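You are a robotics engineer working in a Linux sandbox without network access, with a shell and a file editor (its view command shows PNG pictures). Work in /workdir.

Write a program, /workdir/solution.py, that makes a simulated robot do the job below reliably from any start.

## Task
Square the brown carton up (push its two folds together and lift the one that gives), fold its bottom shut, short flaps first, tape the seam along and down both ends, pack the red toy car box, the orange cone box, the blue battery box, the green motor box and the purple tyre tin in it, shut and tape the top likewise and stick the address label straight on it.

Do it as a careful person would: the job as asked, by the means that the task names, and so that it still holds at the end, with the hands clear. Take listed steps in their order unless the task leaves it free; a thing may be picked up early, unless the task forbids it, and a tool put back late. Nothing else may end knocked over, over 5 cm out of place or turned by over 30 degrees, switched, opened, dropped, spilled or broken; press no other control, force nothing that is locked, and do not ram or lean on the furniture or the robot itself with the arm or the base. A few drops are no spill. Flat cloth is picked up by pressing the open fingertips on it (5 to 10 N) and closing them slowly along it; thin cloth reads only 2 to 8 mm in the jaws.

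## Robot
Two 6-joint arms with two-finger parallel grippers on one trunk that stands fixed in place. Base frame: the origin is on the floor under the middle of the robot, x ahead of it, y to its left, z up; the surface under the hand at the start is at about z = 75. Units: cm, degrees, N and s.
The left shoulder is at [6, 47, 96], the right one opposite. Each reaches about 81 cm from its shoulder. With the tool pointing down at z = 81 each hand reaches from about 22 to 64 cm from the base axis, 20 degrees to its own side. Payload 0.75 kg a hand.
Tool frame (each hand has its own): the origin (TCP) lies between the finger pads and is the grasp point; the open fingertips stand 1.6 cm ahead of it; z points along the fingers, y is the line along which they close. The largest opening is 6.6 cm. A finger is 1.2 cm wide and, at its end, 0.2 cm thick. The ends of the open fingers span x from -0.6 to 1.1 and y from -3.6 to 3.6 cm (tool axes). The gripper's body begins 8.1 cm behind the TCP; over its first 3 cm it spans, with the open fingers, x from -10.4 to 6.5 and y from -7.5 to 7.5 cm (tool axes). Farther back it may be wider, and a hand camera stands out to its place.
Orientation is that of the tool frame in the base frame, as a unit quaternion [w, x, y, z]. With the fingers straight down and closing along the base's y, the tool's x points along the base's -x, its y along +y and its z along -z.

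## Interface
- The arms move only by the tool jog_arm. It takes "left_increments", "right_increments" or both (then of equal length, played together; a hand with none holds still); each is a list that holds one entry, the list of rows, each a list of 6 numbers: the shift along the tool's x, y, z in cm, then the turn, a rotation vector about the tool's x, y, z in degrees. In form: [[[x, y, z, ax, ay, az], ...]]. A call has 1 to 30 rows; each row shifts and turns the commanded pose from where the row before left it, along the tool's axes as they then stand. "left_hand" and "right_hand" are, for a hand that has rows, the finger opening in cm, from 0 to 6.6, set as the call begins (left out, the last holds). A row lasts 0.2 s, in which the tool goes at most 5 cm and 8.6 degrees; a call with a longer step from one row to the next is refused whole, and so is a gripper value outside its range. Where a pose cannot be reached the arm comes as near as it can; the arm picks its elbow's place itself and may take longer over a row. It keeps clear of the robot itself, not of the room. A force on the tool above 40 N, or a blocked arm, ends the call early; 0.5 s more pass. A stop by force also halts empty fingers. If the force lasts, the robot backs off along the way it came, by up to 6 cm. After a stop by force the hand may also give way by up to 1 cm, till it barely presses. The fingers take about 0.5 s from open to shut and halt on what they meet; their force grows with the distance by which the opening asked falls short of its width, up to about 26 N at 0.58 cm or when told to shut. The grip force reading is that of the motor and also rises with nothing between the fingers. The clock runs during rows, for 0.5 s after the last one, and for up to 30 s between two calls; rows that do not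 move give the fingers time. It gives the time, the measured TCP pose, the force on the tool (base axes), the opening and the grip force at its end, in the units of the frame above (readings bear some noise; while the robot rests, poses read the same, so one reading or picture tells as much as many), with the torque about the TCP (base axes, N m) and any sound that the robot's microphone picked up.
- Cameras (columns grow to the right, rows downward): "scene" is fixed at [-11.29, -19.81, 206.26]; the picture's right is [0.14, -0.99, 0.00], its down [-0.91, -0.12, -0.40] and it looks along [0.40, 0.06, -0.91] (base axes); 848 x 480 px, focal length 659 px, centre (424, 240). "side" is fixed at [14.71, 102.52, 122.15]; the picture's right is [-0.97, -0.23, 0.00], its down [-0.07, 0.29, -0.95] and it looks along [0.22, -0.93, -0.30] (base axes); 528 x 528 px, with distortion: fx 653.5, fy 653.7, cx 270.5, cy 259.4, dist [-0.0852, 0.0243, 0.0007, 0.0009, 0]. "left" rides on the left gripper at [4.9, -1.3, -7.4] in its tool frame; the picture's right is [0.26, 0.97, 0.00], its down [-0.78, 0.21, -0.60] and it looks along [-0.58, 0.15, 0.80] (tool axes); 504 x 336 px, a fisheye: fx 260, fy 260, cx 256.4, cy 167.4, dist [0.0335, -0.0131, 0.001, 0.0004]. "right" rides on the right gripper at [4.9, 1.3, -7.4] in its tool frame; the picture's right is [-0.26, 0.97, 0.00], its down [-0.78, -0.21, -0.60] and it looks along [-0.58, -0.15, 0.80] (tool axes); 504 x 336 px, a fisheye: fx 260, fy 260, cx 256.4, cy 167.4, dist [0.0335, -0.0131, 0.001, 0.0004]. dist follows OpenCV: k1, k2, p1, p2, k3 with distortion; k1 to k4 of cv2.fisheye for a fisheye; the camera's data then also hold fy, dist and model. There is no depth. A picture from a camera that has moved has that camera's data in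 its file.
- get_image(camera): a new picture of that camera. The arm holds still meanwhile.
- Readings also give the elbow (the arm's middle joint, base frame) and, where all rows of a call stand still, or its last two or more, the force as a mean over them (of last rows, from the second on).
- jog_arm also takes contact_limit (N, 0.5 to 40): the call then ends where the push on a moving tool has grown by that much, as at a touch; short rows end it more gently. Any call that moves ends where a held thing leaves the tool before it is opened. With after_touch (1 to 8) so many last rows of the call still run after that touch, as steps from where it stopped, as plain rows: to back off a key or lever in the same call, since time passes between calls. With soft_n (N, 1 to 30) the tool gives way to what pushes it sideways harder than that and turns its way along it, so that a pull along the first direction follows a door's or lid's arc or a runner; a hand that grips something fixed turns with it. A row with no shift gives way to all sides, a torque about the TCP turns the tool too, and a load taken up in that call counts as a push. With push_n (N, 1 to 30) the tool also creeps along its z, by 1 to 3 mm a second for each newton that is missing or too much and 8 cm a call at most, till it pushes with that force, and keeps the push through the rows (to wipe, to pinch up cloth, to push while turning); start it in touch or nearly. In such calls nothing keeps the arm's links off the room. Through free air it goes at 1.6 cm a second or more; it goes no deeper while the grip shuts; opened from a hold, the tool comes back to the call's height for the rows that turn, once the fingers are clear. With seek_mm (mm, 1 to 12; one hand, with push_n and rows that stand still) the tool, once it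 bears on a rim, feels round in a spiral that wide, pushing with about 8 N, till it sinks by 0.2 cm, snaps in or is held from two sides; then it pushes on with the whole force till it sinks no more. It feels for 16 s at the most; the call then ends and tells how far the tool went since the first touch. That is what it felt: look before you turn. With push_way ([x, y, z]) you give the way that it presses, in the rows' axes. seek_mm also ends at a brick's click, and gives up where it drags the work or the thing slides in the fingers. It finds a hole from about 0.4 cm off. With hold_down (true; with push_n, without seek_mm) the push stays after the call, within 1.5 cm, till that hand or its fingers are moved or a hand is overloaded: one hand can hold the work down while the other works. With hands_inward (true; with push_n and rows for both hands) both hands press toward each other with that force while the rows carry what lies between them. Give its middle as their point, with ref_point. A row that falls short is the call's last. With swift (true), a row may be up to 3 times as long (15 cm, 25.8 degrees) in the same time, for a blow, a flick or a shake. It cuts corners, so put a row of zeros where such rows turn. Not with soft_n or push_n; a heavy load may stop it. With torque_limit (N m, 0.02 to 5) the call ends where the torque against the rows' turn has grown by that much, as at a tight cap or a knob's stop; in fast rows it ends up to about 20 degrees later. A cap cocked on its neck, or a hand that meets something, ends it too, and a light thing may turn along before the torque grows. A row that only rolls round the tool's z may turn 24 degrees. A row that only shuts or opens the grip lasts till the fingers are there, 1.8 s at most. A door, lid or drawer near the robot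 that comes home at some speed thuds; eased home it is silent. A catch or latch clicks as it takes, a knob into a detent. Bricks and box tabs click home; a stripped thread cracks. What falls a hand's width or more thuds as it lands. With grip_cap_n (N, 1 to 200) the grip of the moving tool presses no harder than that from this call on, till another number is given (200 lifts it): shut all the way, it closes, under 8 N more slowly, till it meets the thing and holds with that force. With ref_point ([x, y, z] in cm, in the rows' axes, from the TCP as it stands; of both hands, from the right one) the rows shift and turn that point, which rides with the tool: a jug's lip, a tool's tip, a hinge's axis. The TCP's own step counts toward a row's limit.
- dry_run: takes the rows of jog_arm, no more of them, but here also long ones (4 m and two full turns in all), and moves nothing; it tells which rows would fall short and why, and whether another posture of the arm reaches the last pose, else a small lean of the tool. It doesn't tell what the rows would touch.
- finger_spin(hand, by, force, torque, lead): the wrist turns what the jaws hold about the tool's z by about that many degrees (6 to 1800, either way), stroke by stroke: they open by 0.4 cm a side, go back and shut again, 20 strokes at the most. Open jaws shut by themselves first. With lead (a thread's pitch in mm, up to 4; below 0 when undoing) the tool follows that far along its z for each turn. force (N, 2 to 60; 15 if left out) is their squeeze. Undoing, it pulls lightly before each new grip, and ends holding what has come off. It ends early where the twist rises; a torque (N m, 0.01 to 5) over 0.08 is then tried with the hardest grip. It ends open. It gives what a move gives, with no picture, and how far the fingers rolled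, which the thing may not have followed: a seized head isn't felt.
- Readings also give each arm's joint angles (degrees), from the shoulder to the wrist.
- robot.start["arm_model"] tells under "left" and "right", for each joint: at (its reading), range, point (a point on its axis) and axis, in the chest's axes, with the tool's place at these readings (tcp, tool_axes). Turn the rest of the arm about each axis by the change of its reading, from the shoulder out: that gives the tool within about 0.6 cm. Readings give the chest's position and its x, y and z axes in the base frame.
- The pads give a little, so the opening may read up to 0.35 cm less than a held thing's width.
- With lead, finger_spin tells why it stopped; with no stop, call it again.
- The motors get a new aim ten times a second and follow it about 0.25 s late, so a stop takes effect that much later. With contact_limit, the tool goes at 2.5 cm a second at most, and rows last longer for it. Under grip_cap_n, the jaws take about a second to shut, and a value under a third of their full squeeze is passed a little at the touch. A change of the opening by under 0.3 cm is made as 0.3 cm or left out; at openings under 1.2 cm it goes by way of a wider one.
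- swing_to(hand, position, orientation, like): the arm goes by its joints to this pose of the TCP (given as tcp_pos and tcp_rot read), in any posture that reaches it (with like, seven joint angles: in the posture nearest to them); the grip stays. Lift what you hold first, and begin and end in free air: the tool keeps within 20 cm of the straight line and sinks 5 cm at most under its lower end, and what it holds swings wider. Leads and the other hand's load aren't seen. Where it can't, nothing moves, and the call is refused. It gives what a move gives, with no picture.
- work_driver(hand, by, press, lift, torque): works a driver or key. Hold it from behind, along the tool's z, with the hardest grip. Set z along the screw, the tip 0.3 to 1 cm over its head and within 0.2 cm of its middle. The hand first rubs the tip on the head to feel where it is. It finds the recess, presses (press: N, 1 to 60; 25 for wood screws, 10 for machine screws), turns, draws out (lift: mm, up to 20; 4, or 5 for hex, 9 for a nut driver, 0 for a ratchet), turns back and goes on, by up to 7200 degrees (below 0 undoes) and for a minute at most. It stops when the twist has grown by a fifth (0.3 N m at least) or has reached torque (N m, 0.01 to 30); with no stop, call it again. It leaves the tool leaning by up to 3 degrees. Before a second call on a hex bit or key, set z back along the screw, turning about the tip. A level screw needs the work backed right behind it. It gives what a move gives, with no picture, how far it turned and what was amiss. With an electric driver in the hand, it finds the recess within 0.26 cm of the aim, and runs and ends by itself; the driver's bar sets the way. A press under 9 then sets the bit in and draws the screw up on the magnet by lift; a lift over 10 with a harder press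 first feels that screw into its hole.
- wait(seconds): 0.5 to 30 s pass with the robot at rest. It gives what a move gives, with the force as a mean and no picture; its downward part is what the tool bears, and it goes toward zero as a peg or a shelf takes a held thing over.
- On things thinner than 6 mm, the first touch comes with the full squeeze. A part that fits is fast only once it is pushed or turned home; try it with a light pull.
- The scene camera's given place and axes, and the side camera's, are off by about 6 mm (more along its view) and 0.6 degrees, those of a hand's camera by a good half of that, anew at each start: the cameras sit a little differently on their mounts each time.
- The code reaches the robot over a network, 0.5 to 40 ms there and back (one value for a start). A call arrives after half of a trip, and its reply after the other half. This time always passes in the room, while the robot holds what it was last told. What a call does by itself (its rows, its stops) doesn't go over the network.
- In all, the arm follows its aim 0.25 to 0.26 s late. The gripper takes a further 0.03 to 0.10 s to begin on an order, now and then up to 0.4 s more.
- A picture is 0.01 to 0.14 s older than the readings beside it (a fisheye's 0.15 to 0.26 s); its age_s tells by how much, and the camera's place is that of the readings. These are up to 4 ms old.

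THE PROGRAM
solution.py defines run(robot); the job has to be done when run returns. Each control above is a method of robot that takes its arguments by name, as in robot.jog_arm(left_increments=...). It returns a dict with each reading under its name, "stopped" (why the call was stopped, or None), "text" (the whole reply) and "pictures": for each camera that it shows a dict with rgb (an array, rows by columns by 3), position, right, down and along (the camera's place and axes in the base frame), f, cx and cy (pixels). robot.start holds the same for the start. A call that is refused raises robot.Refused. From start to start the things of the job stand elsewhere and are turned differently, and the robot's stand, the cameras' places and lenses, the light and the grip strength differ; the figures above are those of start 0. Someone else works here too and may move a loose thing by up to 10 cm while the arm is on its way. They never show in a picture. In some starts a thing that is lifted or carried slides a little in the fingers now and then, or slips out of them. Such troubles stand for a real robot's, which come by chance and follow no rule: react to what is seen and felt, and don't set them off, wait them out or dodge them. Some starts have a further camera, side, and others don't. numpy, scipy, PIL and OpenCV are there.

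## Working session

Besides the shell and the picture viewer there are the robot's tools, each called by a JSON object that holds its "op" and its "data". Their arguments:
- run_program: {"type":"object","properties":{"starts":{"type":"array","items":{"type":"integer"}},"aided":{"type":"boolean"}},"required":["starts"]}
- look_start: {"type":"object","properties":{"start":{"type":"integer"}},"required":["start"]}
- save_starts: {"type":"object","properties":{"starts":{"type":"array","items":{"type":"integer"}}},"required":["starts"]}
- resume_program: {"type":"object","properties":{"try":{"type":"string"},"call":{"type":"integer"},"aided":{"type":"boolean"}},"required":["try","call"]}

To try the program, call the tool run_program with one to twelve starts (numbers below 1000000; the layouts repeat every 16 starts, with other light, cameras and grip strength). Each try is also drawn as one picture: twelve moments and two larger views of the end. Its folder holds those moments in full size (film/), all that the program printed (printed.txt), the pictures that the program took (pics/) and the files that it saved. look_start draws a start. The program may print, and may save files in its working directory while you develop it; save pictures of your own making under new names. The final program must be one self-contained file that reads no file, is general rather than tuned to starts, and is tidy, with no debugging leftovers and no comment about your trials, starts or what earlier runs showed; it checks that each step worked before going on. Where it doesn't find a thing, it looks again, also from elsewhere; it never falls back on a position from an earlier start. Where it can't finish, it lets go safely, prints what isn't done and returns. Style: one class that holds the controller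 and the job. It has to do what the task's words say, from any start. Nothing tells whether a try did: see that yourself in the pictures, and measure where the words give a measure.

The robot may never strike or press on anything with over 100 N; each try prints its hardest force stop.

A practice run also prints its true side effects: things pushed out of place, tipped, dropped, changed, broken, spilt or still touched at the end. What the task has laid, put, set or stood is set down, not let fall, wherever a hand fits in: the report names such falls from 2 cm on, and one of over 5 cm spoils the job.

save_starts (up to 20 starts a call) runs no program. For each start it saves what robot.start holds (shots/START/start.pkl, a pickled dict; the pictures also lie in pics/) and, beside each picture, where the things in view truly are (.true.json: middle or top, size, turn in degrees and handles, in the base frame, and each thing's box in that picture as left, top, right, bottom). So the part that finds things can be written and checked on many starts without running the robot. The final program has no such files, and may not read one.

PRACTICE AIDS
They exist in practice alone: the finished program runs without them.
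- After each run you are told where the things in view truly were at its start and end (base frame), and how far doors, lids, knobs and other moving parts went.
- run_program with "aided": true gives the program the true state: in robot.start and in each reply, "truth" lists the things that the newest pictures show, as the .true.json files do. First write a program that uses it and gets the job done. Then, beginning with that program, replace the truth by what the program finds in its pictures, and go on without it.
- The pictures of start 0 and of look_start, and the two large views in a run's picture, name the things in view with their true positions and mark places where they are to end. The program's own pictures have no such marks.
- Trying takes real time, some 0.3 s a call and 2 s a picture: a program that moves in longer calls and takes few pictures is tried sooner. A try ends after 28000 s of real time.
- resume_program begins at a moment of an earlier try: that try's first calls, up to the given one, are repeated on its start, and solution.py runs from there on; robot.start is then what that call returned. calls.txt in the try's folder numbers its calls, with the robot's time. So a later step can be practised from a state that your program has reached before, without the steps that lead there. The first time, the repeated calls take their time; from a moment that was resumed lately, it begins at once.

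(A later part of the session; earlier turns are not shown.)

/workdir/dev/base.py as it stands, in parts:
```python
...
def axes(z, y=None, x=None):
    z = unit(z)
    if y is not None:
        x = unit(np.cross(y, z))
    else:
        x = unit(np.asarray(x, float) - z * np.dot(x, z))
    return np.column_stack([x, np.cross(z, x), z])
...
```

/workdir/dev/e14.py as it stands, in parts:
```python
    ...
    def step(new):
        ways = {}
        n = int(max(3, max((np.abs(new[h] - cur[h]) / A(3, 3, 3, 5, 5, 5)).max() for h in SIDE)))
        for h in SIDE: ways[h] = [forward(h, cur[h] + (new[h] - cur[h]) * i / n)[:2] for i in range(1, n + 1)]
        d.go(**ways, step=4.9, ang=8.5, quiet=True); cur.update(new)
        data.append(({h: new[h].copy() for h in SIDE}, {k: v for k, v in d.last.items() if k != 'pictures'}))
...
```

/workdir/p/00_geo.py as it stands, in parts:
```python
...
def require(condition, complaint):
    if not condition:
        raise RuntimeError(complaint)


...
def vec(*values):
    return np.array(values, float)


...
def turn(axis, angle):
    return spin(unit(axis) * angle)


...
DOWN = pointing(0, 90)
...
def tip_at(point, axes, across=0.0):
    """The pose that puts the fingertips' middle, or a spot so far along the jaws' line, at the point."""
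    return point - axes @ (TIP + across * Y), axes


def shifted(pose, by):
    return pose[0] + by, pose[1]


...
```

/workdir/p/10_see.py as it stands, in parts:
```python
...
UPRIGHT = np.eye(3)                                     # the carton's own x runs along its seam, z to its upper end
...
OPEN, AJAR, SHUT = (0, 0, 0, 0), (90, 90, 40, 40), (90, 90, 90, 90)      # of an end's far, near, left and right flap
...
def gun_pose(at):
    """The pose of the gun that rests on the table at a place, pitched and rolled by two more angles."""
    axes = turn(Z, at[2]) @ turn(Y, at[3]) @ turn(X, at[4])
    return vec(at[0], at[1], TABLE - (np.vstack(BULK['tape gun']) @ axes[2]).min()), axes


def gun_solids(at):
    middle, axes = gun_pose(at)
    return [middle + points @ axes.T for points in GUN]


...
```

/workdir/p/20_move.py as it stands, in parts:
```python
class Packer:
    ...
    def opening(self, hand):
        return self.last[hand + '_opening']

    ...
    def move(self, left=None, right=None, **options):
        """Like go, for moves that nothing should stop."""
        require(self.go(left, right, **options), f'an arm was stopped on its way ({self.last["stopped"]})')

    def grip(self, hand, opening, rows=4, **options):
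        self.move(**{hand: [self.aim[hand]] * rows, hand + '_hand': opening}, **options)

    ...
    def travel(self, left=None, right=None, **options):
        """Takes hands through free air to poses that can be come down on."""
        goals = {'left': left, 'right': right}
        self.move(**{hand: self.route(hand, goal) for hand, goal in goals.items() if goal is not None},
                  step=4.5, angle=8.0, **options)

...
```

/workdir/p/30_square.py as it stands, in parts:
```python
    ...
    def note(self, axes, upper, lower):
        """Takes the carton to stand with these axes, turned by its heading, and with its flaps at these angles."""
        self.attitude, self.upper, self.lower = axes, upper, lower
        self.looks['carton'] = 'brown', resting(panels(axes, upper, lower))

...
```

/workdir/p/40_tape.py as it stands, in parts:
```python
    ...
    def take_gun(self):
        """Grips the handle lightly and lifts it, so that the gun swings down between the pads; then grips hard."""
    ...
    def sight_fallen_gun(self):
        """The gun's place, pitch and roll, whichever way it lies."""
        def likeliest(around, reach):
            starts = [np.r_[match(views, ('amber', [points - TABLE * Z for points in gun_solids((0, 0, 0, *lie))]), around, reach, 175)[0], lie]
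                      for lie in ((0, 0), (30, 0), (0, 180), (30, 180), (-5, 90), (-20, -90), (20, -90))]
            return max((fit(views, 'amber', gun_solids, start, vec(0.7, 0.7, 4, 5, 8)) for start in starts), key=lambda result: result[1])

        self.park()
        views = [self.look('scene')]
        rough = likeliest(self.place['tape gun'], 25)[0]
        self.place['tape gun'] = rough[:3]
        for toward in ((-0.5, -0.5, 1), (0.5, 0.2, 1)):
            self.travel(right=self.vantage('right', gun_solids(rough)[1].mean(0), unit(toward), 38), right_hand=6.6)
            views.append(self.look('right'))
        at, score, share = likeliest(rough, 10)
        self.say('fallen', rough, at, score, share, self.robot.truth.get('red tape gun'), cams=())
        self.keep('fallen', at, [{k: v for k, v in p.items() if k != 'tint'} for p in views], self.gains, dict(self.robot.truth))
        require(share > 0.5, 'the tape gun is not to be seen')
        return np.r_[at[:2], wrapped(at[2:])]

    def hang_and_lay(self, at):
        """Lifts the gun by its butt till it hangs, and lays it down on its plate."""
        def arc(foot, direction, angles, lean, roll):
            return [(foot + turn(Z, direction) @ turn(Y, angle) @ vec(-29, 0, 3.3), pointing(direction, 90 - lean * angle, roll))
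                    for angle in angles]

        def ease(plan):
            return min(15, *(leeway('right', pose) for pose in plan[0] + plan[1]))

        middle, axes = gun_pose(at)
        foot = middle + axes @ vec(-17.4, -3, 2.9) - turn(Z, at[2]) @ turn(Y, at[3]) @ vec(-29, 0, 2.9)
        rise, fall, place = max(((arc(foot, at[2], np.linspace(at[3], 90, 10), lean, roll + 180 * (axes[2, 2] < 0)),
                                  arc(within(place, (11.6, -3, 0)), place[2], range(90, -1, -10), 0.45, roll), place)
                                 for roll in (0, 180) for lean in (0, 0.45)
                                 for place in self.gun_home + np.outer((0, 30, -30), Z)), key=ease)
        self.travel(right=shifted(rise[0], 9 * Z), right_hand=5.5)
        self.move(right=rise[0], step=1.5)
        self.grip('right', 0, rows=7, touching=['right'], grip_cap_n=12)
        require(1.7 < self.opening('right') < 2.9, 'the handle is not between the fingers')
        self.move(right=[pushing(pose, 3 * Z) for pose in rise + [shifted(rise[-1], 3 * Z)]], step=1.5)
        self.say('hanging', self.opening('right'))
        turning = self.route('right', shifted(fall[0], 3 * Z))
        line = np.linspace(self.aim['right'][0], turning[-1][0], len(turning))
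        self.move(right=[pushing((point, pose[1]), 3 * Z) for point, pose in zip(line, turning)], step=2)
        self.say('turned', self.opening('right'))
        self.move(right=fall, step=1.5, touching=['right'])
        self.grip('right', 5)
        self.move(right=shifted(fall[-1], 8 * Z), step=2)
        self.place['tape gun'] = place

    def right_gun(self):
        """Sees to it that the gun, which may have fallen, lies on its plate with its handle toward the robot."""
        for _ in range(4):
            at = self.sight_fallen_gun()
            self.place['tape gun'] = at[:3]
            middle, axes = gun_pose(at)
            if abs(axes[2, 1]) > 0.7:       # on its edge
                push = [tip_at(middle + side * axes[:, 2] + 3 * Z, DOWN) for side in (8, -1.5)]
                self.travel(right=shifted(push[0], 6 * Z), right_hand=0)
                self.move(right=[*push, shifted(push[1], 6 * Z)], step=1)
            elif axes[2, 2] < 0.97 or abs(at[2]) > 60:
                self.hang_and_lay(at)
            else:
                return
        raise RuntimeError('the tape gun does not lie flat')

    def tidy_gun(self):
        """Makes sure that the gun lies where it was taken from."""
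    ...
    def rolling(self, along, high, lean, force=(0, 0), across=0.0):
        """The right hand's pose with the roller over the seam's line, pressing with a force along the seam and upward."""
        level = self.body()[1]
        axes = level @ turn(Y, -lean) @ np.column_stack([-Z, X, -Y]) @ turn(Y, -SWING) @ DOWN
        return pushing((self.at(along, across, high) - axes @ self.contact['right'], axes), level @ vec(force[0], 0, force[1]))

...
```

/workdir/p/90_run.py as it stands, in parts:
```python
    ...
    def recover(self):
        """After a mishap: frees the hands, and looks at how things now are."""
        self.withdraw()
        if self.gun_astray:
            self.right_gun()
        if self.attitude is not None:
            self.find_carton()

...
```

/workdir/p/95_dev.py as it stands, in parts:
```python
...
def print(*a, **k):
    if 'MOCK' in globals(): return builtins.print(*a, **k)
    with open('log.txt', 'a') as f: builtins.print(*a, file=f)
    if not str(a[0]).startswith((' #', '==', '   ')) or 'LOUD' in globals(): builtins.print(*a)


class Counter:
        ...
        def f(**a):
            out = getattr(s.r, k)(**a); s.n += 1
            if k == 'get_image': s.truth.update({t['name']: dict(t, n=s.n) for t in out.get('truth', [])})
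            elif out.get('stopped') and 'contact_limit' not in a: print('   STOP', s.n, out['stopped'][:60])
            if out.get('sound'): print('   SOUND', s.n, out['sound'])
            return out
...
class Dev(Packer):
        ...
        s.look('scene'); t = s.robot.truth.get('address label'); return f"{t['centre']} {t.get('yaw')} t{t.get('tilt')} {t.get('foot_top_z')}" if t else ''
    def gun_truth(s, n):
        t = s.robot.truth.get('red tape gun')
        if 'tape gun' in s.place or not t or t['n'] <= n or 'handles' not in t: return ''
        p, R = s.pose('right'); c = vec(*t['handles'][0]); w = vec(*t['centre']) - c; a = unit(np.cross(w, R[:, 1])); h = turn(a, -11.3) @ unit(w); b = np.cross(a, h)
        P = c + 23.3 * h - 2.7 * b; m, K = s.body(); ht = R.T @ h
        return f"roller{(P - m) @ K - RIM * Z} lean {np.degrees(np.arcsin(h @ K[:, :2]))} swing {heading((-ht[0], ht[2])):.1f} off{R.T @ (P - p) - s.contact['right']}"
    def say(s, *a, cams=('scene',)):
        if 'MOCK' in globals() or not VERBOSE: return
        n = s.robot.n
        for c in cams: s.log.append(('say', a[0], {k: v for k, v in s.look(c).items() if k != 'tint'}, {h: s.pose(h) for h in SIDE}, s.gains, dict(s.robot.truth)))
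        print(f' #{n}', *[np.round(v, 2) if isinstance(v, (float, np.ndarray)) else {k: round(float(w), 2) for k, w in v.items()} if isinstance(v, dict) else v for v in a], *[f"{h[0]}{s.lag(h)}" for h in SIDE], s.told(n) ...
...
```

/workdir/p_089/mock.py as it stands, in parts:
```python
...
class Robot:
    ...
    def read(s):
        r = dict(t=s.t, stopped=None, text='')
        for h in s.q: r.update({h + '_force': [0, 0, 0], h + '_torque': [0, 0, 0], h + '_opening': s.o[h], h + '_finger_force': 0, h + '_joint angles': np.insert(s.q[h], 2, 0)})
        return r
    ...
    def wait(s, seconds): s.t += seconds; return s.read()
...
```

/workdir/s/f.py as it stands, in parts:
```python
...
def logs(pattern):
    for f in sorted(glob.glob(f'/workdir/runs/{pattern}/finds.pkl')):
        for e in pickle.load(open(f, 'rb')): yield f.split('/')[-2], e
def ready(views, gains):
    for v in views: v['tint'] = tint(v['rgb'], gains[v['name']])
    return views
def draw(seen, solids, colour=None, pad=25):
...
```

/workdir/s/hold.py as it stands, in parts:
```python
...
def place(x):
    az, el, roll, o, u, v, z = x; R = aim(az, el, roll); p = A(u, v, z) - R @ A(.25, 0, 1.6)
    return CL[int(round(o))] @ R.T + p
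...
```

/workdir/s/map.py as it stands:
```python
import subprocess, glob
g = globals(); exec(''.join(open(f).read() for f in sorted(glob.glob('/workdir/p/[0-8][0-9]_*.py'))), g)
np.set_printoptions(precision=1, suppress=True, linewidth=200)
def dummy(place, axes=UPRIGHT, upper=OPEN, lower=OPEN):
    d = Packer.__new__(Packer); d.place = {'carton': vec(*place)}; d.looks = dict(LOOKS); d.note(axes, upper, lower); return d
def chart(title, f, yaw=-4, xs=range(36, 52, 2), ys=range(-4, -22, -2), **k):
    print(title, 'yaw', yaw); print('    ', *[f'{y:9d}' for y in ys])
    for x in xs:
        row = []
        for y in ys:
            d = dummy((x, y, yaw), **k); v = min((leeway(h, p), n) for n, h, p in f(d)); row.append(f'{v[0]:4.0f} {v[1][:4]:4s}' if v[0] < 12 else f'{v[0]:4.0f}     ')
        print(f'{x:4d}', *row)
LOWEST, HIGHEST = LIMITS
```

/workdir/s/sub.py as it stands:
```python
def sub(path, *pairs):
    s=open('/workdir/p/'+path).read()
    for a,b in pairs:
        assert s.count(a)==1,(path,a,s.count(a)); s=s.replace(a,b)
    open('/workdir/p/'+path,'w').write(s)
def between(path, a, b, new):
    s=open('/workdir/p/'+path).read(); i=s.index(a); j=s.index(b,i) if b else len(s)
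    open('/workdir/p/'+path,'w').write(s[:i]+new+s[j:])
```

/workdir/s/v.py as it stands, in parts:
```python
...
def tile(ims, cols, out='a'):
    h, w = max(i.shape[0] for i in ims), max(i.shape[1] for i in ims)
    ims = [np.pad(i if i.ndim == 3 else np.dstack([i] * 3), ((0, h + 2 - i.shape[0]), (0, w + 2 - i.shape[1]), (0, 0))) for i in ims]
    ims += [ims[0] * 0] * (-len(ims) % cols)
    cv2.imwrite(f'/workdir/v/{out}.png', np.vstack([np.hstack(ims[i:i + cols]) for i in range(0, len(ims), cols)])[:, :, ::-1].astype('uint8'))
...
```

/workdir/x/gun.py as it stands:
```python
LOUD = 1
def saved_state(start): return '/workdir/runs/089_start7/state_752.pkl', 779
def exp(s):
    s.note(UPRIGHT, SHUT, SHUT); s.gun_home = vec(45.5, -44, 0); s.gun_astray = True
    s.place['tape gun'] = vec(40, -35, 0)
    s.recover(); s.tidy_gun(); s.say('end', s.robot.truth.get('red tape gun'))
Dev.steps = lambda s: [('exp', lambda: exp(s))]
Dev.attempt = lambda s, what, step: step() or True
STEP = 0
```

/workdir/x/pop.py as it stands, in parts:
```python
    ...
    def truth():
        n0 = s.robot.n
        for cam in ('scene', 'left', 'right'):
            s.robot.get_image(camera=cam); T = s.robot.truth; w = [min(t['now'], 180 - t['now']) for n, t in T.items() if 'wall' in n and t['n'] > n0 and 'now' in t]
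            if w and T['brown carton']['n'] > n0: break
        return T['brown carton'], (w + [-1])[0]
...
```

```bash
cd /workdir; python - <<'E'
exec(open('s/sub.py').read())
sub('40_tape.py', ("self.robot.truth.get('red tape gun'), cams=())", "self.gun_lies(), cams=())"))
sub('95_dev.py', ("    def gun_truth(s, n):", """    def gun_lies(s):
        t = s.robot.truth.get('red tape gun'); return f"G{t['centre']} {t.get('yaw')} t{t.get('tilt')} h{t.get('handles')}" if t else ''
    def gun_truth(s, n):"""))
E
sed -i "s/s.robot.truth.get('red tape gun'))/s.gun_lies())/; s/vec(45.5, -44, 0)/vec(51.4, -40.3, -8)/" x/gun.py; p/x gun
```

```text
(no output)
```

{"op": "resume_program", "data": {"try": "089_start7", "call": 779, "aided": true}}

```text
start 7: the program ran to its end; ended at 1231 s after 21 calls; force stops 0; side effects: parcel back top is still touched; parcel gun is still touched; picture: runs/092_start7/film.png
truly, at the start (base frame, cm): brown carton middle [43.2, -3.4, 75.2], turned -74.0 degrees; red toy car box middle [32.9, 17.5, 77.2], turned -9.0 degrees; brown carton inside top [38.9, -4.6, 82.8], turned -74.0 degrees; orange cone box middle [33.7, 24.9, 77.0], turned -9.0 degrees; blue battery box middle [37.9, 31.2, 77.2], turned -9.0 degrees; green motor box middle [44.9, 24.1, 76.9], turned -9.0 degrees; purple tyre tin middle [44.0, 16.2, 77.2], turned -9.0 degrees; address label middle [60.9, 18.4, 82.5], turned -97.0 degrees; grey order tray middle [38.7, 23.5, 75.6], turned -9.0 degrees; remote control middle [61.2, 44.0, 76.3], turned -86.0 degrees; plastic pot plant middle [61.4, 53.4, 82.3], turned -90.0 degrees; brown carton left bottom flap middle [34.1, -2.3, 75.8], turned to 0.0 degrees (shut 90.0, open 0.0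); brown carton front bottom flap middle [34.7, -5.8, 75.2], turned to 0.0 degrees (shut 90.0, open 0.0); label feeder middle [63.5, 18.1, 78.7], turned -97.0 degrees; brown carton left wall middle [42.3, 0.0, 75.8], turned to 2.0 degrees (shut 90.0, open 0.0); plush bee middle [71.7, 31.7, 77.8]
truly, at the end (base frame, cm): brown carton middle [42.2, -3.5, 80.2], turned -18.0 degrees; green motor box middle [41.4, -15.3, 77.1], turned 71.0 degrees; address label middle [60.9, 18.4, 82.5], turned -97.0 degrees; brown carton back top flap middle [38.8, -14.9, 86.8], turned to 67.5 degrees (shut 90.0, open 0.0); brown carton right top flap middle [46.9, -13.2, 85.0], turned to 88.5 degrees (shut 90.0, open 0.0); brown carton back wall middle [37.7, -18.2, 80.2], turned to 90.8 degrees (shut 90.0, open 0.0); brown carton front top flap middle [41.3, -6.3, 87.8], turned to 49.9 degrees (shut 90.0, open 0.0); brown carton right wall middle [50.6, -14.3, 80.2], turned to 89.2 degrees (shut 90.0, open 0.0); brown carton left top flap middle [32.9, -8.6, 85.1], turned to 87.9 degrees (shut 90.0, open 0.0); brown carton back bottom flap middle [38.8, -14.6, 75.2], turned to 90.0 degrees (shut 90.0, open 0.0); brown carton right bottom flap middle [46.9, -13.2, 75.5], turned to 89.7 degrees (shut 90.0, open 0.0); red tape gun middle [39.4, -30.4, 81.8], turned -92.0 degrees; brown carton left wall middle [29.3, -7.5, 80.2], turned to 89.2 degrees (shut 90.0, open 0.0); carton leaflet middle [74.8, -12.4, 88.3], turned -90.0 degrees; grey order tray middle [38.7, 23.5, 75.6], turned -9.0 degrees; label feeder middle [63.5, 18.1, 78.7], turned -97.0 degrees
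truly, parts that move: brown carton left bottom flap turns from 90 (shut) to 0 (open) degrees: 0 at the start, 0 to 89.7 on the way, 89.7 at the end; brown carton front bottom flap turns from 90 (shut) to 0 (open) degrees: 0 at the start, 0 to 0 on the way, 0 at the end; brown carton left wall turns from 90 (shut) to 0 (open) degrees: 2 at the start, 2 to 89.2 on the way, 89.2 at the end; brown carton left top flap turns from 90 (shut) to 0 (open) degrees: 89.7 at the start, 87.5 to 89.7 on the way, 87.9 at the end; brown carton back top flap turns from 90 (shut) to 0 (open) degrees: 90 at the start, 59.2 to 90 on the way, 67.5 at the end; brown carton front top flap turns from 90 (shut) to 0 (open) degrees: 86.8 at the start, 49.9 to 86.8 on the way, 49.9 at the end; brown carton back wall turns from 90 (shut) to 0 (open) degrees: 90.8 at the start, 90.8 to 90.8 on the way, 90.8 at the end; brown carton right top flap turns from 90 (shut) to 0 (open) degrees: 89.7 at the start, 88.1 to 89.7 on the way, 88.5 at the end
from 089_start7/state_752.pkl
 #796 fallen [  36.3  -33.8  -89.9   26.  -155.1] [ 36.7 -34.7 -91.9  18.  211.4] 122.251755 0.56887424 G[39.3, -30.5, 81.9] -91.0 t147 h[[41.1, -22.3, 86.5]] l[-0.   0.2 -0.1] r[ 0.  -0.2  0.5]  
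FAIL exp 800 the handle is not between the fingers
```

```bash
cd /workdir; cat > s/g13.py <<'E'
exec(open('/workdir/s/f.py').read())
import sys
ims=[]
for run,e in logs(sys.argv[1]):
    if e[0]!='fallen': continue
    _,at,views,gains,T,_=e; ready(views,gains); m,A=gun_pose(at); t=T.get('red tape gun',{})
    print(at, 'handle', m+A@vec(-12.7,-3,2.9), t.get('handles'), t.get('tilt'))
    for v in views:
        for c in (None,'amber'): ims.append(cv2.resize(draw(v,gun_solids(at),c),None,fx=.65,fy=.65,interpolation=cv2.INTER_AREA))
tile(ims[-int(sys.argv[2]) if len(sys.argv)>2 else 0:],6)
E
python s/g13.py 092_start7
```

```text
[ 36.7 -34.7 -91.9  18.  211.4] handle [ 41.2 -22.5  86.2] [[41.1, -22.3, 86.5]] 147
```

View /workdir/v/a.png

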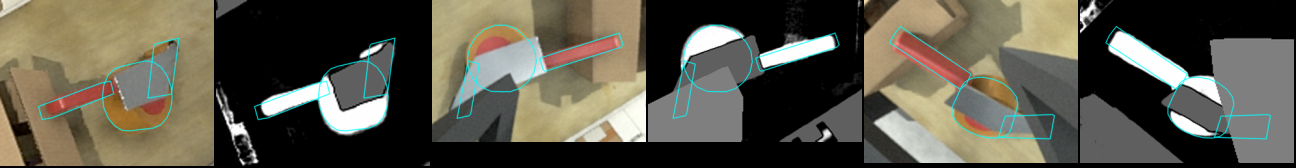

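```bash
cd /workdir; python - <<'E'
exec(open('s/sub.py').read())
sub('40_tape.py', ("""grip_cap_n=12)
        require(1.7 < self.opening('right') < 2.9,""", """grip_cap_n=12)
        self.say('butt', self.opening('right'))
        require(1.7 < self.opening('right') < 3.6,"""))
E
cat > x/gun.py <<'E'
LOUD = 1
def saved_state(start): return '/workdir/runs/089_start7/state_752.pkl', 779
def drop(s, pose):
    s.take_gun(); s.travel(right=pose); s.grip('right', 5); s.last = s.robot.wait(seconds=2); s.grip('right', 0); s.recover(); s.tidy_gun(); s.say('end', s.gun_lies())
def exp(s):
    s.note(UPRIGHT, SHUT, SHUT); s.gun_home = vec(51.4, -40.3, -8); s.gun_astray = True
    s.place['tape gun'] = vec(40, -35, 0)
    s.recover(); s.tidy_gun(); s.say('end', s.gun_lies())
    s.note(UPRIGHT, SHUT, SHUT)
    s.take_gun(); s.travel(right=s.rolling(4, 0, 15, across=-22)); s.grip('right', 5); s.last = s.robot.wait(seconds=2); s.grip('right', 0); s.recover(); s.tidy_gun(); s.say('end', s.gun_lies())
    s.take_gun(); s.travel(right=s.rolling(-4, -4, 55, across=-24)); s.grip('right', 5); s.last = s.robot.wait(seconds=2); s.grip('right', 0); s.recover(); s.tidy_gun(); s.say('end', s.gun_lies())
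Dev.steps = lambda s: [('exp', lambda: exp(s))]
Dev.attempt = lambda s, what, step: step() or True
STEP = 0
E
p/x gun
```

```text
(no output)
```

{"op": "resume_program", "data": {"try": "089_start7", "call": 779, "aided": true}}

```text
start 7: the program ran to its end; ended at 1459 s after 114 calls; force stops 0; side effects: none; picture: runs/093_start7/film.png
truly, at the start (base frame, cm): brown carton middle [43.2, -3.4, 75.2], turned -74.0 degrees; red toy car box middle [32.9, 17.5, 77.2], turned -9.0 degrees; brown carton inside top [38.9, -4.6, 82.8], turned -74.0 degrees; orange cone box middle [33.7, 24.9, 77.0], turned -9.0 degrees; blue battery box middle [37.9, 31.2, 77.2], turned -9.0 degrees; green motor box middle [44.9, 24.1, 76.9], turned -9.0 degrees; purple tyre tin middle [44.0, 16.2, 77.2], turned -9.0 degrees; address label middle [60.9, 18.4, 82.5], turned -97.0 degrees; grey order tray middle [38.7, 23.5, 75.6], turned -9.0 degrees; remote control middle [61.2, 44.0, 76.3], turned -86.0 degrees; plastic pot plant middle [61.4, 53.4, 82.3], turned -90.0 degrees; brown carton left bottom flap middle [34.1, -2.3, 75.8], turned to 0.0 degrees (shut 90.0, open 0.0); brown carton front bottom flap middle [34.7, -5.8, 75.2], turned to 0.0 degrees (shut 90.0, open 0.0); label feeder middle [63.5, 18.1, 78.7], turned -97.0 degrees; brown carton left wall middle [42.3, 0.0, 75.8], turned to 2.0 degrees (shut 90.0, open 0.0); plush bee middle [71.7, 31.7, 77.8]
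truly, at the end (base frame, cm): brown carton middle [41.4, 0.6, 80.2], turned 0.0 degrees; brown carton inside top [41.4, -7.1, 75.8], turned 0.0 degrees; green motor box middle [44.2, -10.9, 77.1], turned 88.0 degrees; purple tyre tin middle [39.2, -11.1, 77.4], turned 140.0 degrees; address label middle [60.9, 18.4, 82.5], turned -97.0 degrees; red tape gun middle [57.0, -25.1, 79.9], turned 72.0 degrees; brown carton right top flap middle [48.9, -7.2, 85.1], turned to 87.7 degrees (shut 90.0, open 0.0); brown carton back top flap middle [41.6, -11.8, 87.6], turned to 52.5 degrees (shut 90.0, open 0.0); brown carton right wall middle [52.7, -7.1, 80.2], turned to 89.2 degrees (shut 90.0, open 0.0); brown carton back wall middle [41.6, -14.8, 80.3], turned to 90.8 degrees (shut 90.0, open 0.0); carton leaflet middle [74.8, -12.4, 88.3], turned -90.0 degrees; brown carton right bottom flap middle [48.9, -7.2, 75.5], turned to 89.7 degrees (shut 90.0, open 0.0); brown carton front top flap middle [41.4, -2.3, 87.8], turned to 49.6 degrees (shut 90.0, open 0.0); brown carton back bottom flap middle [41.6, -11.0, 75.2], turned to 89.9 degrees (shut 90.0, open 0.0); brown carton left top flap middle [34.1, -7.1, 85.1], turned to 87.5 degrees (shut 90.0, open 0.0); brown carton front bottom flap middle [41.4, -3.3, 75.2], turned to 90.0 degrees (shut 90.0, open 0.0)
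truly, parts that move: brown carton left bottom flap turns from 90 (shut) to 0 (open) degrees: 0 at the start, 0 to 89.7 on the way, 89.7 at the end; brown carton front bottom flap turns from 90 (shut) to 0 (open) degrees: 0 at the start, 0 to 90 on the way, 90 at the end; brown carton left wall turns from 90 (shut) to 0 (open) degrees: 2 at the start, 2 to 89.2 on the way, 89.2 at the end; brown carton left top flap turns from 90 (shut) to 0 (open) degrees: 89.7 at the start, 87.5 to 89.7 on the way, 87.5 at the end; brown carton back top flap turns from 90 (shut) to 0 (open) degrees: 90 at the start, 52.5 to 90 on the way, 52.5 at the end; brown carton front top flap turns from 90 (shut) to 0 (open) degrees: 86.8 at the start, 49.6 to 86.8 on the way, 49.6 at the end; brown carton back wall turns from 90 (shut) to 0 (open) degrees: 90.8 at the start, 90.8 to 90.8 on the way, 90.8 at the end; brown carton right top flap turns from 90 (shut) to 0 (open) degrees: 89.7 at the start, 87.7 to 89.7 on the way, 87.7 at the end
from 089_start7/state_752.pkl
 #796 fallen [  36.3  -33.7  -89.8   26.1 -155.2] [ 36.7 -34.7 -91.7  18.2 212.3] 120.04364 0.57307494 G[39.3, -30.5, 81.9] -91.0 t147 h[[41.1, -22.3, 86.5]] l[-0.   0.2 -0.1] r[ 0.  -0.1  0.4]  
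 #800 butt 2.94 l[-0.1  0.2  0. ] r[ 0.1 -0.1 -0.3] C[42.2, -3.5, 80.2] -18.0 t90 bb=90 bt=65 ft=50 lb=90 lt=88 rb=90 rt=88 rw=89 
 #802 hanging 2.18 l[-0.   0.1  0. ] r[-0.3 -0.2 -0.4] C[42.2, -3.5, 80.2] -18.0 t90 bt=53 rt=88 rw=89 
 #804 turned 2.18 l[-0.   0.1  0. ] r[-0.5 -0.4 -0.5] C[42.2, -3.5, 80.2] -18.0 t90 rt=88 rw=89 
 #817 fallen [ 50.5 -40.1  -6.2  -5.2   2.3] [ 50.8 -41.1  -9.6   0.    0. ] 362.43488 0.9564127 G[46.9, -41.3, 77.9] -10.0 t0 h[[37.4, -41.4, 77.9]] l[0.1 0.  0.3] r[ 0.2 -0.2  0.1]  
 #824 square [ 39.7 -11.2 -17.4  90. ] 1186.5 0.99798083 l[ 0.4 -0.4  0.4] r[-0.2  0.1  0.1]  
 #828 end G[46.9, -41.3, 77.9] -10.0 t0 h[[37.4, -41.4, 77.9]] l[ 0.5 -0.3  0.4] r[ 0.2 -0.1 -0.2] C[42.2, -3.5, 80.2] -18.0 t90 bt=53 fb=90 ft=50 lt=88 lw=89 rb=90 rt=88 rw=89 
 #839 lifted 2.18 l[ 0.6 -0.4  0.5] r[ 0.1 -0.  -0.1] C[42.2, -3.5, 80.2] -18.0 t90 bt=53 fb=90 ft=50 lt=88 lw=89 rt=88 rw=89 roller[ 33.7 -30.   -2.3] lean [47.4  3.4] swing 42.4 off[-0.6 -0.1  0.3]
 #861 fallen [ 33.7 -31.4 150.9 -23.6 -59.4] [ 35.2 -30.1 149.4 -23.5 -88. ] 153.6626 0.8431893 G[37.8, -34.2, 79.9] 149.0 t90 h[[45.8, -39.1, 78.2]] l[-0.2  0.2 -0. ] r[-0.   0.1  0.2]  
 #871 fallen [ 39.9 -24.8 131.9 -22.1 -86.8] [ 40.  -25.1 132.4 -23.6 -88.8] 227.58046 0.9212223 G[41.2, -29.7, 79.9] 131.0 t90 h[[47.4, -36.7, 78.2]] l[0.  0.  0.3] r[ 0.5 -0.6  0. ]  
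 #881 fallen [ 46.8 -21.9 114.7 -26.7 -93.8] [ 46.4 -21.5 114.3 -23.5 -89.9] 219.84445 0.93471414 G[45.8, -26.2, 79.9] 114.0 t90 h[[49.6, -34.7, 78.2]] l[ 0.  -0.   0.2] r[ 0.2 -0.   0.2]  
 #891 fallen [ 53.8 -20.6  89.4 -21.7 -84.3] [ 53.6 -21.   91.5 -23.5 -88. ] 222.69904 0.9709877 G[51.2, -24.9, 79.9] 91.0 t90 h[[51.4, -34.2, 78.2]] l[-0.1 -0.  -0. ] r[ 0.4 -0.2  0.2]  
FAIL exp 893 the tape gun does not lie flat
```

```bash
cd /workdir; python - <<'E'
exec(open('s/sub.py').read())
sub('40_tape.py', ("""            if abs(axes[2, 1]) > 0.7:       # on its edge
                push = [tip_at(middle + side * axes[:, 2] + 3 * Z, DOWN) for side in (8, -1.5)]
                self.travel(right=shifted(push[0], 6 * Z), right_hand=0)
                self.move(right=[*push, shifted(push[1], 6 * Z)], step=1)
""", """            if abs(axes[2, 1]) > 0.7:       # on its edge: a stroke up the roll's side tips it over
                stroke = [tip_at(middle + side * axes[:, 2] + up * Z, DOWN) for side, up in ((9, 9), (7.5, -1.5), (0, 5.5), (0, 10))]
                self.travel(right=stroke[0], right_hand=0)
                self.move(right=stroke, step=1)
"""))
E
sed -i "s/    s.recover(); s.tidy_gun(); s.say('end', s.gun_lies())$/    s.recover(); s.tidy_gun()/" x/gun.py; p/x gun
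```

```text
(no output)
```

{"op": "resume_program", "data": {"try": "089_start7", "call": 779, "aided": true}}

```text
start 7: the program ran to its end; ended at 1577 s after 187 calls; force stops 0; side effects: none; picture: runs/094_start7/film.png
truly, at the start (base frame, cm): brown carton middle [43.2, -3.4, 75.2], turned -74.0 degrees; red toy car box middle [32.9, 17.5, 77.2], turned -9.0 degrees; brown carton inside top [38.9, -4.6, 82.8], turned -74.0 degrees; orange cone box middle [33.7, 24.9, 77.0], turned -9.0 degrees; blue battery box middle [37.9, 31.2, 77.2], turned -9.0 degrees; green motor box middle [44.9, 24.1, 76.9], turned -9.0 degrees; purple tyre tin middle [44.0, 16.2, 77.2], turned -9.0 degrees; address label middle [60.9, 18.4, 82.5], turned -97.0 degrees; grey order tray middle [38.7, 23.5, 75.6], turned -9.0 degrees; remote control middle [61.2, 44.0, 76.3], turned -86.0 degrees; plastic pot plant middle [61.4, 53.4, 82.3], turned -90.0 degrees; brown carton left bottom flap middle [34.1, -2.3, 75.8], turned to 0.0 degrees (shut 90.0, open 0.0); brown carton front bottom flap middle [34.7, -5.8, 75.2], turned to 0.0 degrees (shut 90.0, open 0.0); label feeder middle [63.5, 18.1, 78.7], turned -97.0 degrees; brown carton left wall middle [42.3, 0.0, 75.8], turned to 2.0 degrees (shut 90.0, open 0.0); plush bee middle [71.7, 31.7, 77.8]
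truly, at the end (base frame, cm): brown carton middle [44.1, -2.2, 80.2], turned -27.0 degrees; red toy car box middle [47.3, -8.9, 77.5], turned -117.0 degrees; green motor box middle [41.3, -13.7, 77.1], turned 61.0 degrees; address label middle [60.9, 18.4, 82.5], turned -97.0 degrees; grey order tray middle [38.7, 23.5, 75.6], turned -9.0 degrees; red tape gun middle [49.4, -41.2, 77.9], turned -9.0 degrees; brown carton front top flap middle [42.8, -4.8, 87.8], turned to 49.7 degrees (shut 90.0, open 0.0); brown carton left top flap middle [34.2, -5.6, 85.1], turned to 87.5 degrees (shut 90.0, open 0.0); brown carton left wall middle [30.8, -3.9, 80.2], turned to 89.2 degrees (shut 90.0, open 0.0); label feeder middle [63.5, 18.1, 78.7], turned -97.0 degrees; brown carton front bottom flap middle [42.4, -5.6, 75.2], turned to 90.0 degrees (shut 90.0, open 0.0); brown carton back top flap middle [38.6, -13.2, 87.6], turned to 52.6 degrees (shut 90.0, open 0.0); brown carton right top flap middle [47.2, -12.5, 85.1], turned to 87.7 degrees (shut 90.0, open 0.0); brown carton back wall middle [37.2, -15.9, 80.3], turned to 90.8 degrees (shut 90.0, open 0.0); notebook middle [63.0, -63.1, 75.6], turned -6.0 degrees; brown carton back bottom flap middle [39.0, -12.5, 75.2], turned to 89.9 degrees (shut 90.0, open 0.0)
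truly, parts that move: brown carton left bottom flap turns from 90 (shut) to 0 (open) degrees: 0 at the start, 0 to 89.7 on the way, 89.7 at the end; brown carton front bottom flap turns from 90 (shut) to 0 (open) degrees: 0 at the start, 0 to 90 on the way, 90 at the end; brown carton left wall turns from 90 (shut) to 0 (open) degrees: 2 at the start, 2 to 89.2 on the way, 89.2 at the end; brown carton left top flap turns from 90 (shut) to 0 (open) degrees: 89.7 at the start, 87.5 to 89.7 on the way, 87.5 at the end; brown carton back top flap turns from 90 (shut) to 0 (open) degrees: 90 at the start, 52.6 to 90 on the way, 52.6 at the end; brown carton front top flap turns from 90 (shut) to 0 (open) degrees: 86.8 at the start, 49.7 to 86.8 on the way, 49.7 at the end; brown carton back wall turns from 90 (shut) to 0 (open) degrees: 90.8 at the start, 90.8 to 90.8 on the way, 90.8 at the end; brown carton right top flap turns from 90 (shut) to 0 (open) degrees: 89.7 at the start, 87.7 to 89.7 on the way, 87.7 at the end
an [47.9  3.6] swing 41.7 off[-0.6 -0.3  0. ]
 #860 fallen [ 26.3 -26.9  96.8  -0.7 179. ] [ 26.5 -26.7  96.5  -4.6 179. ] 83.471176 0.5524052 G[26.0, -30.3, 77.7] 96.0 t176 h[[25.3, -39.8, 77.1]] l[-0.2  0.2 -0. ] r[0.1 0.  0.1]  
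 #863 butt 2.5 l[-0.2  0.1  0.1] r[-0.4 -0.  -0.3] C[42.6, -3.3, 80.2] -20.0 t90 bb=90 bt=53 fb=90 lt=88 lw=89 rb=90 rt=88 rw=89 
 #866 hanging 0.0 l[-0.2  0.2  0.1] r[-0.  0. -0.] C[42.6, -3.3, 80.2] -20.0 t90 bb=90 bt=53 fb=90 ft=50 lt=88 lw=89 rb=90 rt=88 rw=89 
 #869 turned 0.0 l[-0.2  0.2  0.1] r[0.3 0.2 1. ] C[42.6, -3.3, 80.2] -20.0 t90 rt=88 rw=89 
 #882 fallen [ 25.9 -27.2  97.   -0.4 178.4] [ 26.2 -27.1  96.6  -4.7 179.3] 79.15643 0.5480067 G[25.7, -30.7, 77.7] 96.0 t176 h[[25.0, -40.2, 77.1]] l[-0.1  0.   0.2] r[-0.1  0.1  0.3]  
 #885 butt 2.43 l[-0.1  0.   0.2] r[-0.4 -0.1 -0.3] C[42.6, -3.3, 80.2] -20.0 t90 bb=90 bt=53 fb=90 lt=88 lw=89 rb=90 rt=88 rw=89 
 #888 hanging 2.18 l[-0.1 -0.   0.2] r[ 0.2 -0.2 -0.1] C[44.0, -2.3, 80.2] -27.0 t90 bb=90 bt=53 fb=90 ft=50 lt=88 lw=89 rb=90 rt=88 rw=89 
 #891 turned 2.18 l[-0.1 -0.   0.2] r[-0.1 -0.1  0.1] C[44.1, -2.2, 80.2] -27.0 t90 rt=88 rw=89 
 #904 fallen [ 51.8 -41.1  -8.6  -0.4   1.7] [ 51.6 -41.   -9.1   0.1  -0.2] 377.5077 0.9604665 G[47.9, -41.2, 77.9] -9.0 t0 h[[38.4, -41.4, 77.9]] l[-0.   0.   0.2] r[ 0.1 -0.1  0.2]  
 #911 square [ 40.5  -9.3 -27.   90. ] 1160.8545 0.9973416 l[ 0.1 -0.5 -0.3] r[ 0.1  0.1 -0.3]  
 #915 end G[47.9, -41.2, 77.9] -9.0 t0 h[[38.4, -41.4, 77.9]] l[ 0.1 -0.5 -0.3] r[ 0.  -0.1  0.1] C[44.1, -2.2, 80.2] -27.0 t90 bb=90 bt=53 fb=90 ft=50 lt=88 lw=89 rb=90 rt=88 
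 #926 lifted 2.18 l[ 0.2 -0.5 -0.3] r[ 0.2 -0.   0.1] C[44.1, -2.2, 80.2] -27.0 t90 bt=53 fb=90 ft=50 lt=88 lw=89 rt=88 rw=89 roller[ 39.9 -25.1  -1.6] lean [47.  10.9] swing 40.8 off[-1.1 -0.3 -0.2]
 #942 laid l[ 0.1  0.2 -0.2] r[-0.5 -0.  -0. ] C[44.1, -2.2, 80.2] -27.0 t90 bb=90 bt=53 fb=90 ft=50 lt=88 lw=89 rb=90 rt=88 rw=89 roller[ 37.2 -24.5  -6.4] lean [72.4 17.5] swing -2.1 off[-21.1  -2.9  -1.8]
 #954 fallen [ 52.9 -40.   -5.4  -5.5   1.8] [ 53.2 -41.   -9.2   0.    0. ] 376.04858 0.9601717 G[49.4, -41.2, 77.9] -9.0 t0 h[[39.9, -41.5, 77.9]] l[-0.   0.1 -0.1] r[ 0.3 -0.   0.5]  
 #961 square [ 40.5  -9.3 -27.3  90.4] 1164.8967 0.9972403 l[ 0.4 -0.6  0.6] r[-0.  -0.1 -0.3]  
 #965 end G[49.4, -41.2, 77.9] -9.0 t0 h[[39.9, -41.5, 77.9]] l[ 0.5 -0.6  0.6] r[ 0.1 -0.2 -0. ] C[44.1, -2.2, 80.2] -27.0 t90 bb=90 bt=53 fb=90 ft=50 lt=88 lw=89 rt=88 
== 0 exp #966 t=1577
ALL DONE
```

```bash
cd /workdir; python - <<'E'
exec(open('s/sub.py').read())
sub('40_tape.py', ("vec(-29, 0, 3.3)", "vec(-28.2, 0, 3.2)"), ("vec(-17.4, -3, 2.9) - turn(Z, at[2]) @ turn(Y, at[3]) @ vec(-29, 0, 2.9)", "vec(-16.6, -3, 2.9) - turn(Z, at[2]) @ turn(Y, at[3]) @ vec(-28.2, 0, 2.9)"),
 ("grip_cap_n=12", "grip_cap_n=14"),
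 ("""        self.say('hanging', self.opening('right'))
""", """        self.say('hanging', self.opening('right'))
        require(self.opening('right') > 1.7, 'the tape gun has slipped')
"""))
E
cp -r p p_095; p/b
```

```text
(no output)
```

{"op": "run_program", "data": {"starts": [0,8], "aided": true}}

```text
start 0: the program ran to its end; ended at 1296 s after 743 calls; force stops 0; side effects: none; picture: runs/095_start0/film.png
truly, at the start (base frame, cm): brown carton middle [42.5, -19.2, 75.2], turned -86.0 degrees; red toy car box middle [32.7, 14.3, 77.2], turned -90.0 degrees; brown carton inside top [38.1, -19.5, 82.8], turned -86.0 degrees; orange cone box middle [40.1, 14.7, 77.0], turned -90.0 degrees; blue battery box middle [47.0, 11.5, 77.2], turned -90.0 degrees; green motor box middle [41.1, 3.5, 76.9], turned -90.0 degrees; purple tyre tin middle [33.1, 3.1, 77.2], turned -90.0 degrees; address label middle [62.0, 3.2, 82.5], turned -94.0 degrees; brown carton left bottom flap middle [33.8, -16.3, 75.8], turned to 0.0 degrees (shut 90.0, open 0.0); brown carton left wall middle [42.2, -15.7, 75.8], turned to 2.0 degrees (shut 90.0, open 0.0); brown carton front bottom flap middle [33.6, -19.9, 75.2], turned to 0.0 degrees (shut 90.0, open 0.0); brown carton left top flap middle [50.7, -15.0, 75.8], turned to 0.0 degrees (shut 90.0, open 0.0); brown carton front top flap middle [51.4, -18.5, 75.2], turned to 0.0 degrees (shut 90.0, open 0.0); brown carton back wall middle [43.7, -34.1, 76.1], turned to 178.0 degrees (shut 90.0, open 0.0); brown carton back bottom flap middle [34.8, -34.8, 76.1], turned to 0.0 degrees (shut 90.0, open 0.0); grey order tray middle [39.5, 9.5, 75.6], turned -90.0 degrees
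truly, at the end (base frame, cm): brown carton middle [30.5, -5.5, 87.6], turned 175.0 degrees; red toy car box middle [32.7, 14.3, 77.2], turned -90.0 degrees; brown carton inside top [29.8, -13.1, 92.1], turned 175.0 degrees; orange cone box middle [40.1, 14.7, 77.0], turned -90.0 degrees; blue battery box middle [47.0, 11.5, 77.2], turned -90.0 degrees; green motor box middle [41.1, 3.5, 76.9], turned -90.0 degrees; purple tyre tin middle [33.1, 3.1, 77.2], turned -90.0 degrees; address label middle [62.0, 3.2, 82.5], turned -94.0 degrees; brown carton right wall middle [18.5, -12.1, 87.6], turned to 88.5 degrees (shut 90.0, open 0.0); brown carton right bottom flap middle [22.2, -12.5, 92.3], turned to 89.8 degrees (shut 90.0, open 0.0); brown carton right top flap middle [18.5, -12.1, 79.2], turned to 0.0 degrees (shut 90.0, open 0.0); brown carton back bottom flap middle [29.1, -17.0, 92.7], turned to 89.6 degrees (shut 90.0, open 0.0); brown carton back wall middle [28.7, -20.8, 87.6], turned to 91.5 degrees (shut 90.0, open 0.0); brown carton front bottom flap middle [30.1, -9.3, 92.7], turned to 90.1 degrees (shut 90.0, open 0.0); brown carton back top flap middle [28.7, -20.7, 78.8], turned to 1.2 degrees (shut 90.0, open 0.0); brown carton left bottom flap middle [36.9, -13.7, 92.3], turned to 89.8 degrees (shut 90.0, open 0.0)
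truly, parts that move: brown carton left bottom flap turns from 90 (shut) to 0 (open) degrees: 0 at the start, 0 to 111.5 on the way, 89.8 at the end; brown carton left wall turns from 90 (shut) to 0 (open) degrees: 2 at the start, 2 to 90 on the way, 88.5 at the end; brown carton front bottom flap turns from 90 (shut) to 0 (open) degrees: 0 at the start, -2.9 to 90.3 on the way, 90.1 at the end; brown carton left top flap turns from 90 (shut) to 0 (open) degrees: 0 at the start, 0 to 0 on the way, 0 at the end; brown carton front top flap turns from 90 (shut) to 0 (open) degrees: 0 at the start, -3.4 to 2.5 on the way, -1.5 at the end; brown carton back wall turns from 90 (shut) to 0 (open) degrees: 178 at the start, 90.1 to 178 on the way, 91.5 at the end; brown carton back bottom flap turns from 90 (shut) to 0 (open) degrees: 0 at the start, -2.4 to 90.3 on the way, 89.6 at the end; reverse button slides from 0 (shut) to 2 (open) mm: -0 at the start, -0 to -0 on the way, -0 at the end
While taping its bottom: some of the tape is missing
While taping its bottom: some of the tape is missing
While taping its bottom: an arm was stopped on its way (stopped in row 9 (right hand): the held thing left the tool; the commanded pose is now the measured one)
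While taping its bottom: some of the tape is missing
While taping its bottom: some of the tape is missing
FAIL taping its bottom 743

start 8: the program ran to its end; ended at 774 s after 407 calls; force stops 0; side effects: booklet was pushed out of place; picture: runs/095_start8/film.png
truly, at the start (base frame, cm): brown carton middle [37.6, -4.0, 75.2], turned -58.0 degrees; red toy car box middle [27.7, 29.3, 77.2], turned -90.0 degrees; brown carton inside top [33.8, -6.3, 82.8], turned -58.0 degrees; orange cone box middle [35.1, 29.7, 77.0], turned -90.0 degrees; blue battery box middle [42.0, 26.5, 77.2], turned -90.0 degrees; green motor box middle [36.1, 18.5, 76.9], turned -90.0 degrees; purple tyre tin middle [28.1, 18.1, 77.2], turned -90.0 degrees; address label middle [56.8, 17.8, 82.5], turned -97.0 degrees; brown carton left wall middle [35.7, -1.0, 75.8], turned to 2.0 degrees (shut 90.0, open 0.0); brown carton left bottom flap middle [28.5, -5.4, 75.8], turned to 0.0 degrees (shut 90.0, open 0.0); brown carton front bottom flap middle [30.0, -8.6, 75.2], turned to 0.0 degrees (shut 90.0, open 0.0); brown carton left top flap middle [43.0, 3.5, 75.8], turned to 0.0 degrees (shut 90.0, open 0.0); brown carton front top flap middle [45.1, 0.7, 75.2], turned to 0.0 degrees (shut 90.0, open 0.0); grey order tray middle [34.5, 24.5, 75.6], turned -90.0 degrees; brown carton back wall middle [45.4, -16.7, 76.1], turned to 178.0 degrees (shut 90.0, open 0.0); brown carton back bottom flap middle [37.9, -21.4, 76.1], turned to 0.0 degrees (shut 90.0, open 0.0)
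truly, at the end (base frame, cm): brown carton middle [30.8, 16.8, 78.2], turned -171.0 degrees; red toy car box middle [27.9, 30.4, 77.2], turned -90.0 degrees; brown carton inside top [30.2, 19.3, 86.7], turned -171.0 degrees; orange cone box middle [35.2, 30.8, 77.0], turned -90.0 degrees; blue battery box middle [42.1, 27.6, 77.2], turned -90.0 degrees; green motor box middle [35.8, 21.0, 76.9], turned -88.0 degrees; purple tyre tin middle [27.8, 23.0, 77.2], turned -92.0 degrees; address label middle [56.8, 17.8, 82.5], turned -97.0 degrees; brown carton back top flap middle [32.0, 4.6, 91.0], turned to 1.1 degrees (shut 90.0, open 0.0); brown carton back bottom flap middle [29.1, 21.8, 94.4], turned to 11.9 degrees (shut 90.0, open 0.0); brown carton front bottom flap middle [29.6, 23.6, 82.6], turned to 44.5 degrees (shut 90.0, open 0.0); brown carton right top flap middle [21.0, 5.0, 83.4], turned to 0.5 degrees (shut 90.0, open 0.0); brown carton left bottom flap middle [37.2, 20.8, 86.9], turned to 88.1 degrees (shut 90.0, open 0.0); brown carton right bottom flap middle [22.6, 18.6, 86.8], turned to 84.7 degrees (shut 90.0, open 0.0); grey order tray middle [34.6, 25.6, 75.6], turned -90.0 degrees; brown carton back wall middle [30.5, 13.1, 93.2], turned to 91.8 degrees (shut 90.0, open 0.0)
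truly, parts that move: brown carton left wall turns from 90 (shut) to 0 (open) degrees: 2 at the start, 2 to 91.3 on the way, 88.2 at the end; brown carton left bottom flap turns from 90 (shut) to 0 (open) degrees: 0 at the start, 0 to 111.9 on the way, 88.1 at the end; brown carton front bottom flap turns from 90 (shut) to 0 (open) degrees: 0 at the start, -3.8 to 87.8 on the way, 44.5 at the end; brown carton left top flap turns from 90 (shut) to 0 (open) degrees: 0 at the start, 0 to 0.2 on the way, 0.2 at the end; brown carton front top flap turns from 90 (shut) to 0 (open) degrees: 0 at the start, 0 to 1.4 on the way, 0.8 at the end; brown carton back wall turns from 90 (shut) to 0 (open) degrees: 178 at the start, 88.7 to 178 on the way, 91.8 at the end; brown carton back bottom flap turns from 90 (shut) to 0 (open) degrees: 0 at the start, -4.7 to 90.3 on the way, 11.9 at the end; brown carton right bottom flap turns from 90 (shut) to 0 (open) degrees: -0 at the start, -0 to 92.8 on the way, 84.7 at the end
While taping its bottom: some of the tape is missing
While taping its bottom: the right hand cannot reach [ 39.   9. 117.]
While taping its bottom: the right hand cannot reach [ 38.   9. 117.]
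While taping its bottom: the carton has been moved
While taping its bottom: the right hand cannot reach [ 32.   2. 100.]
FAIL taping its bottom 407
```

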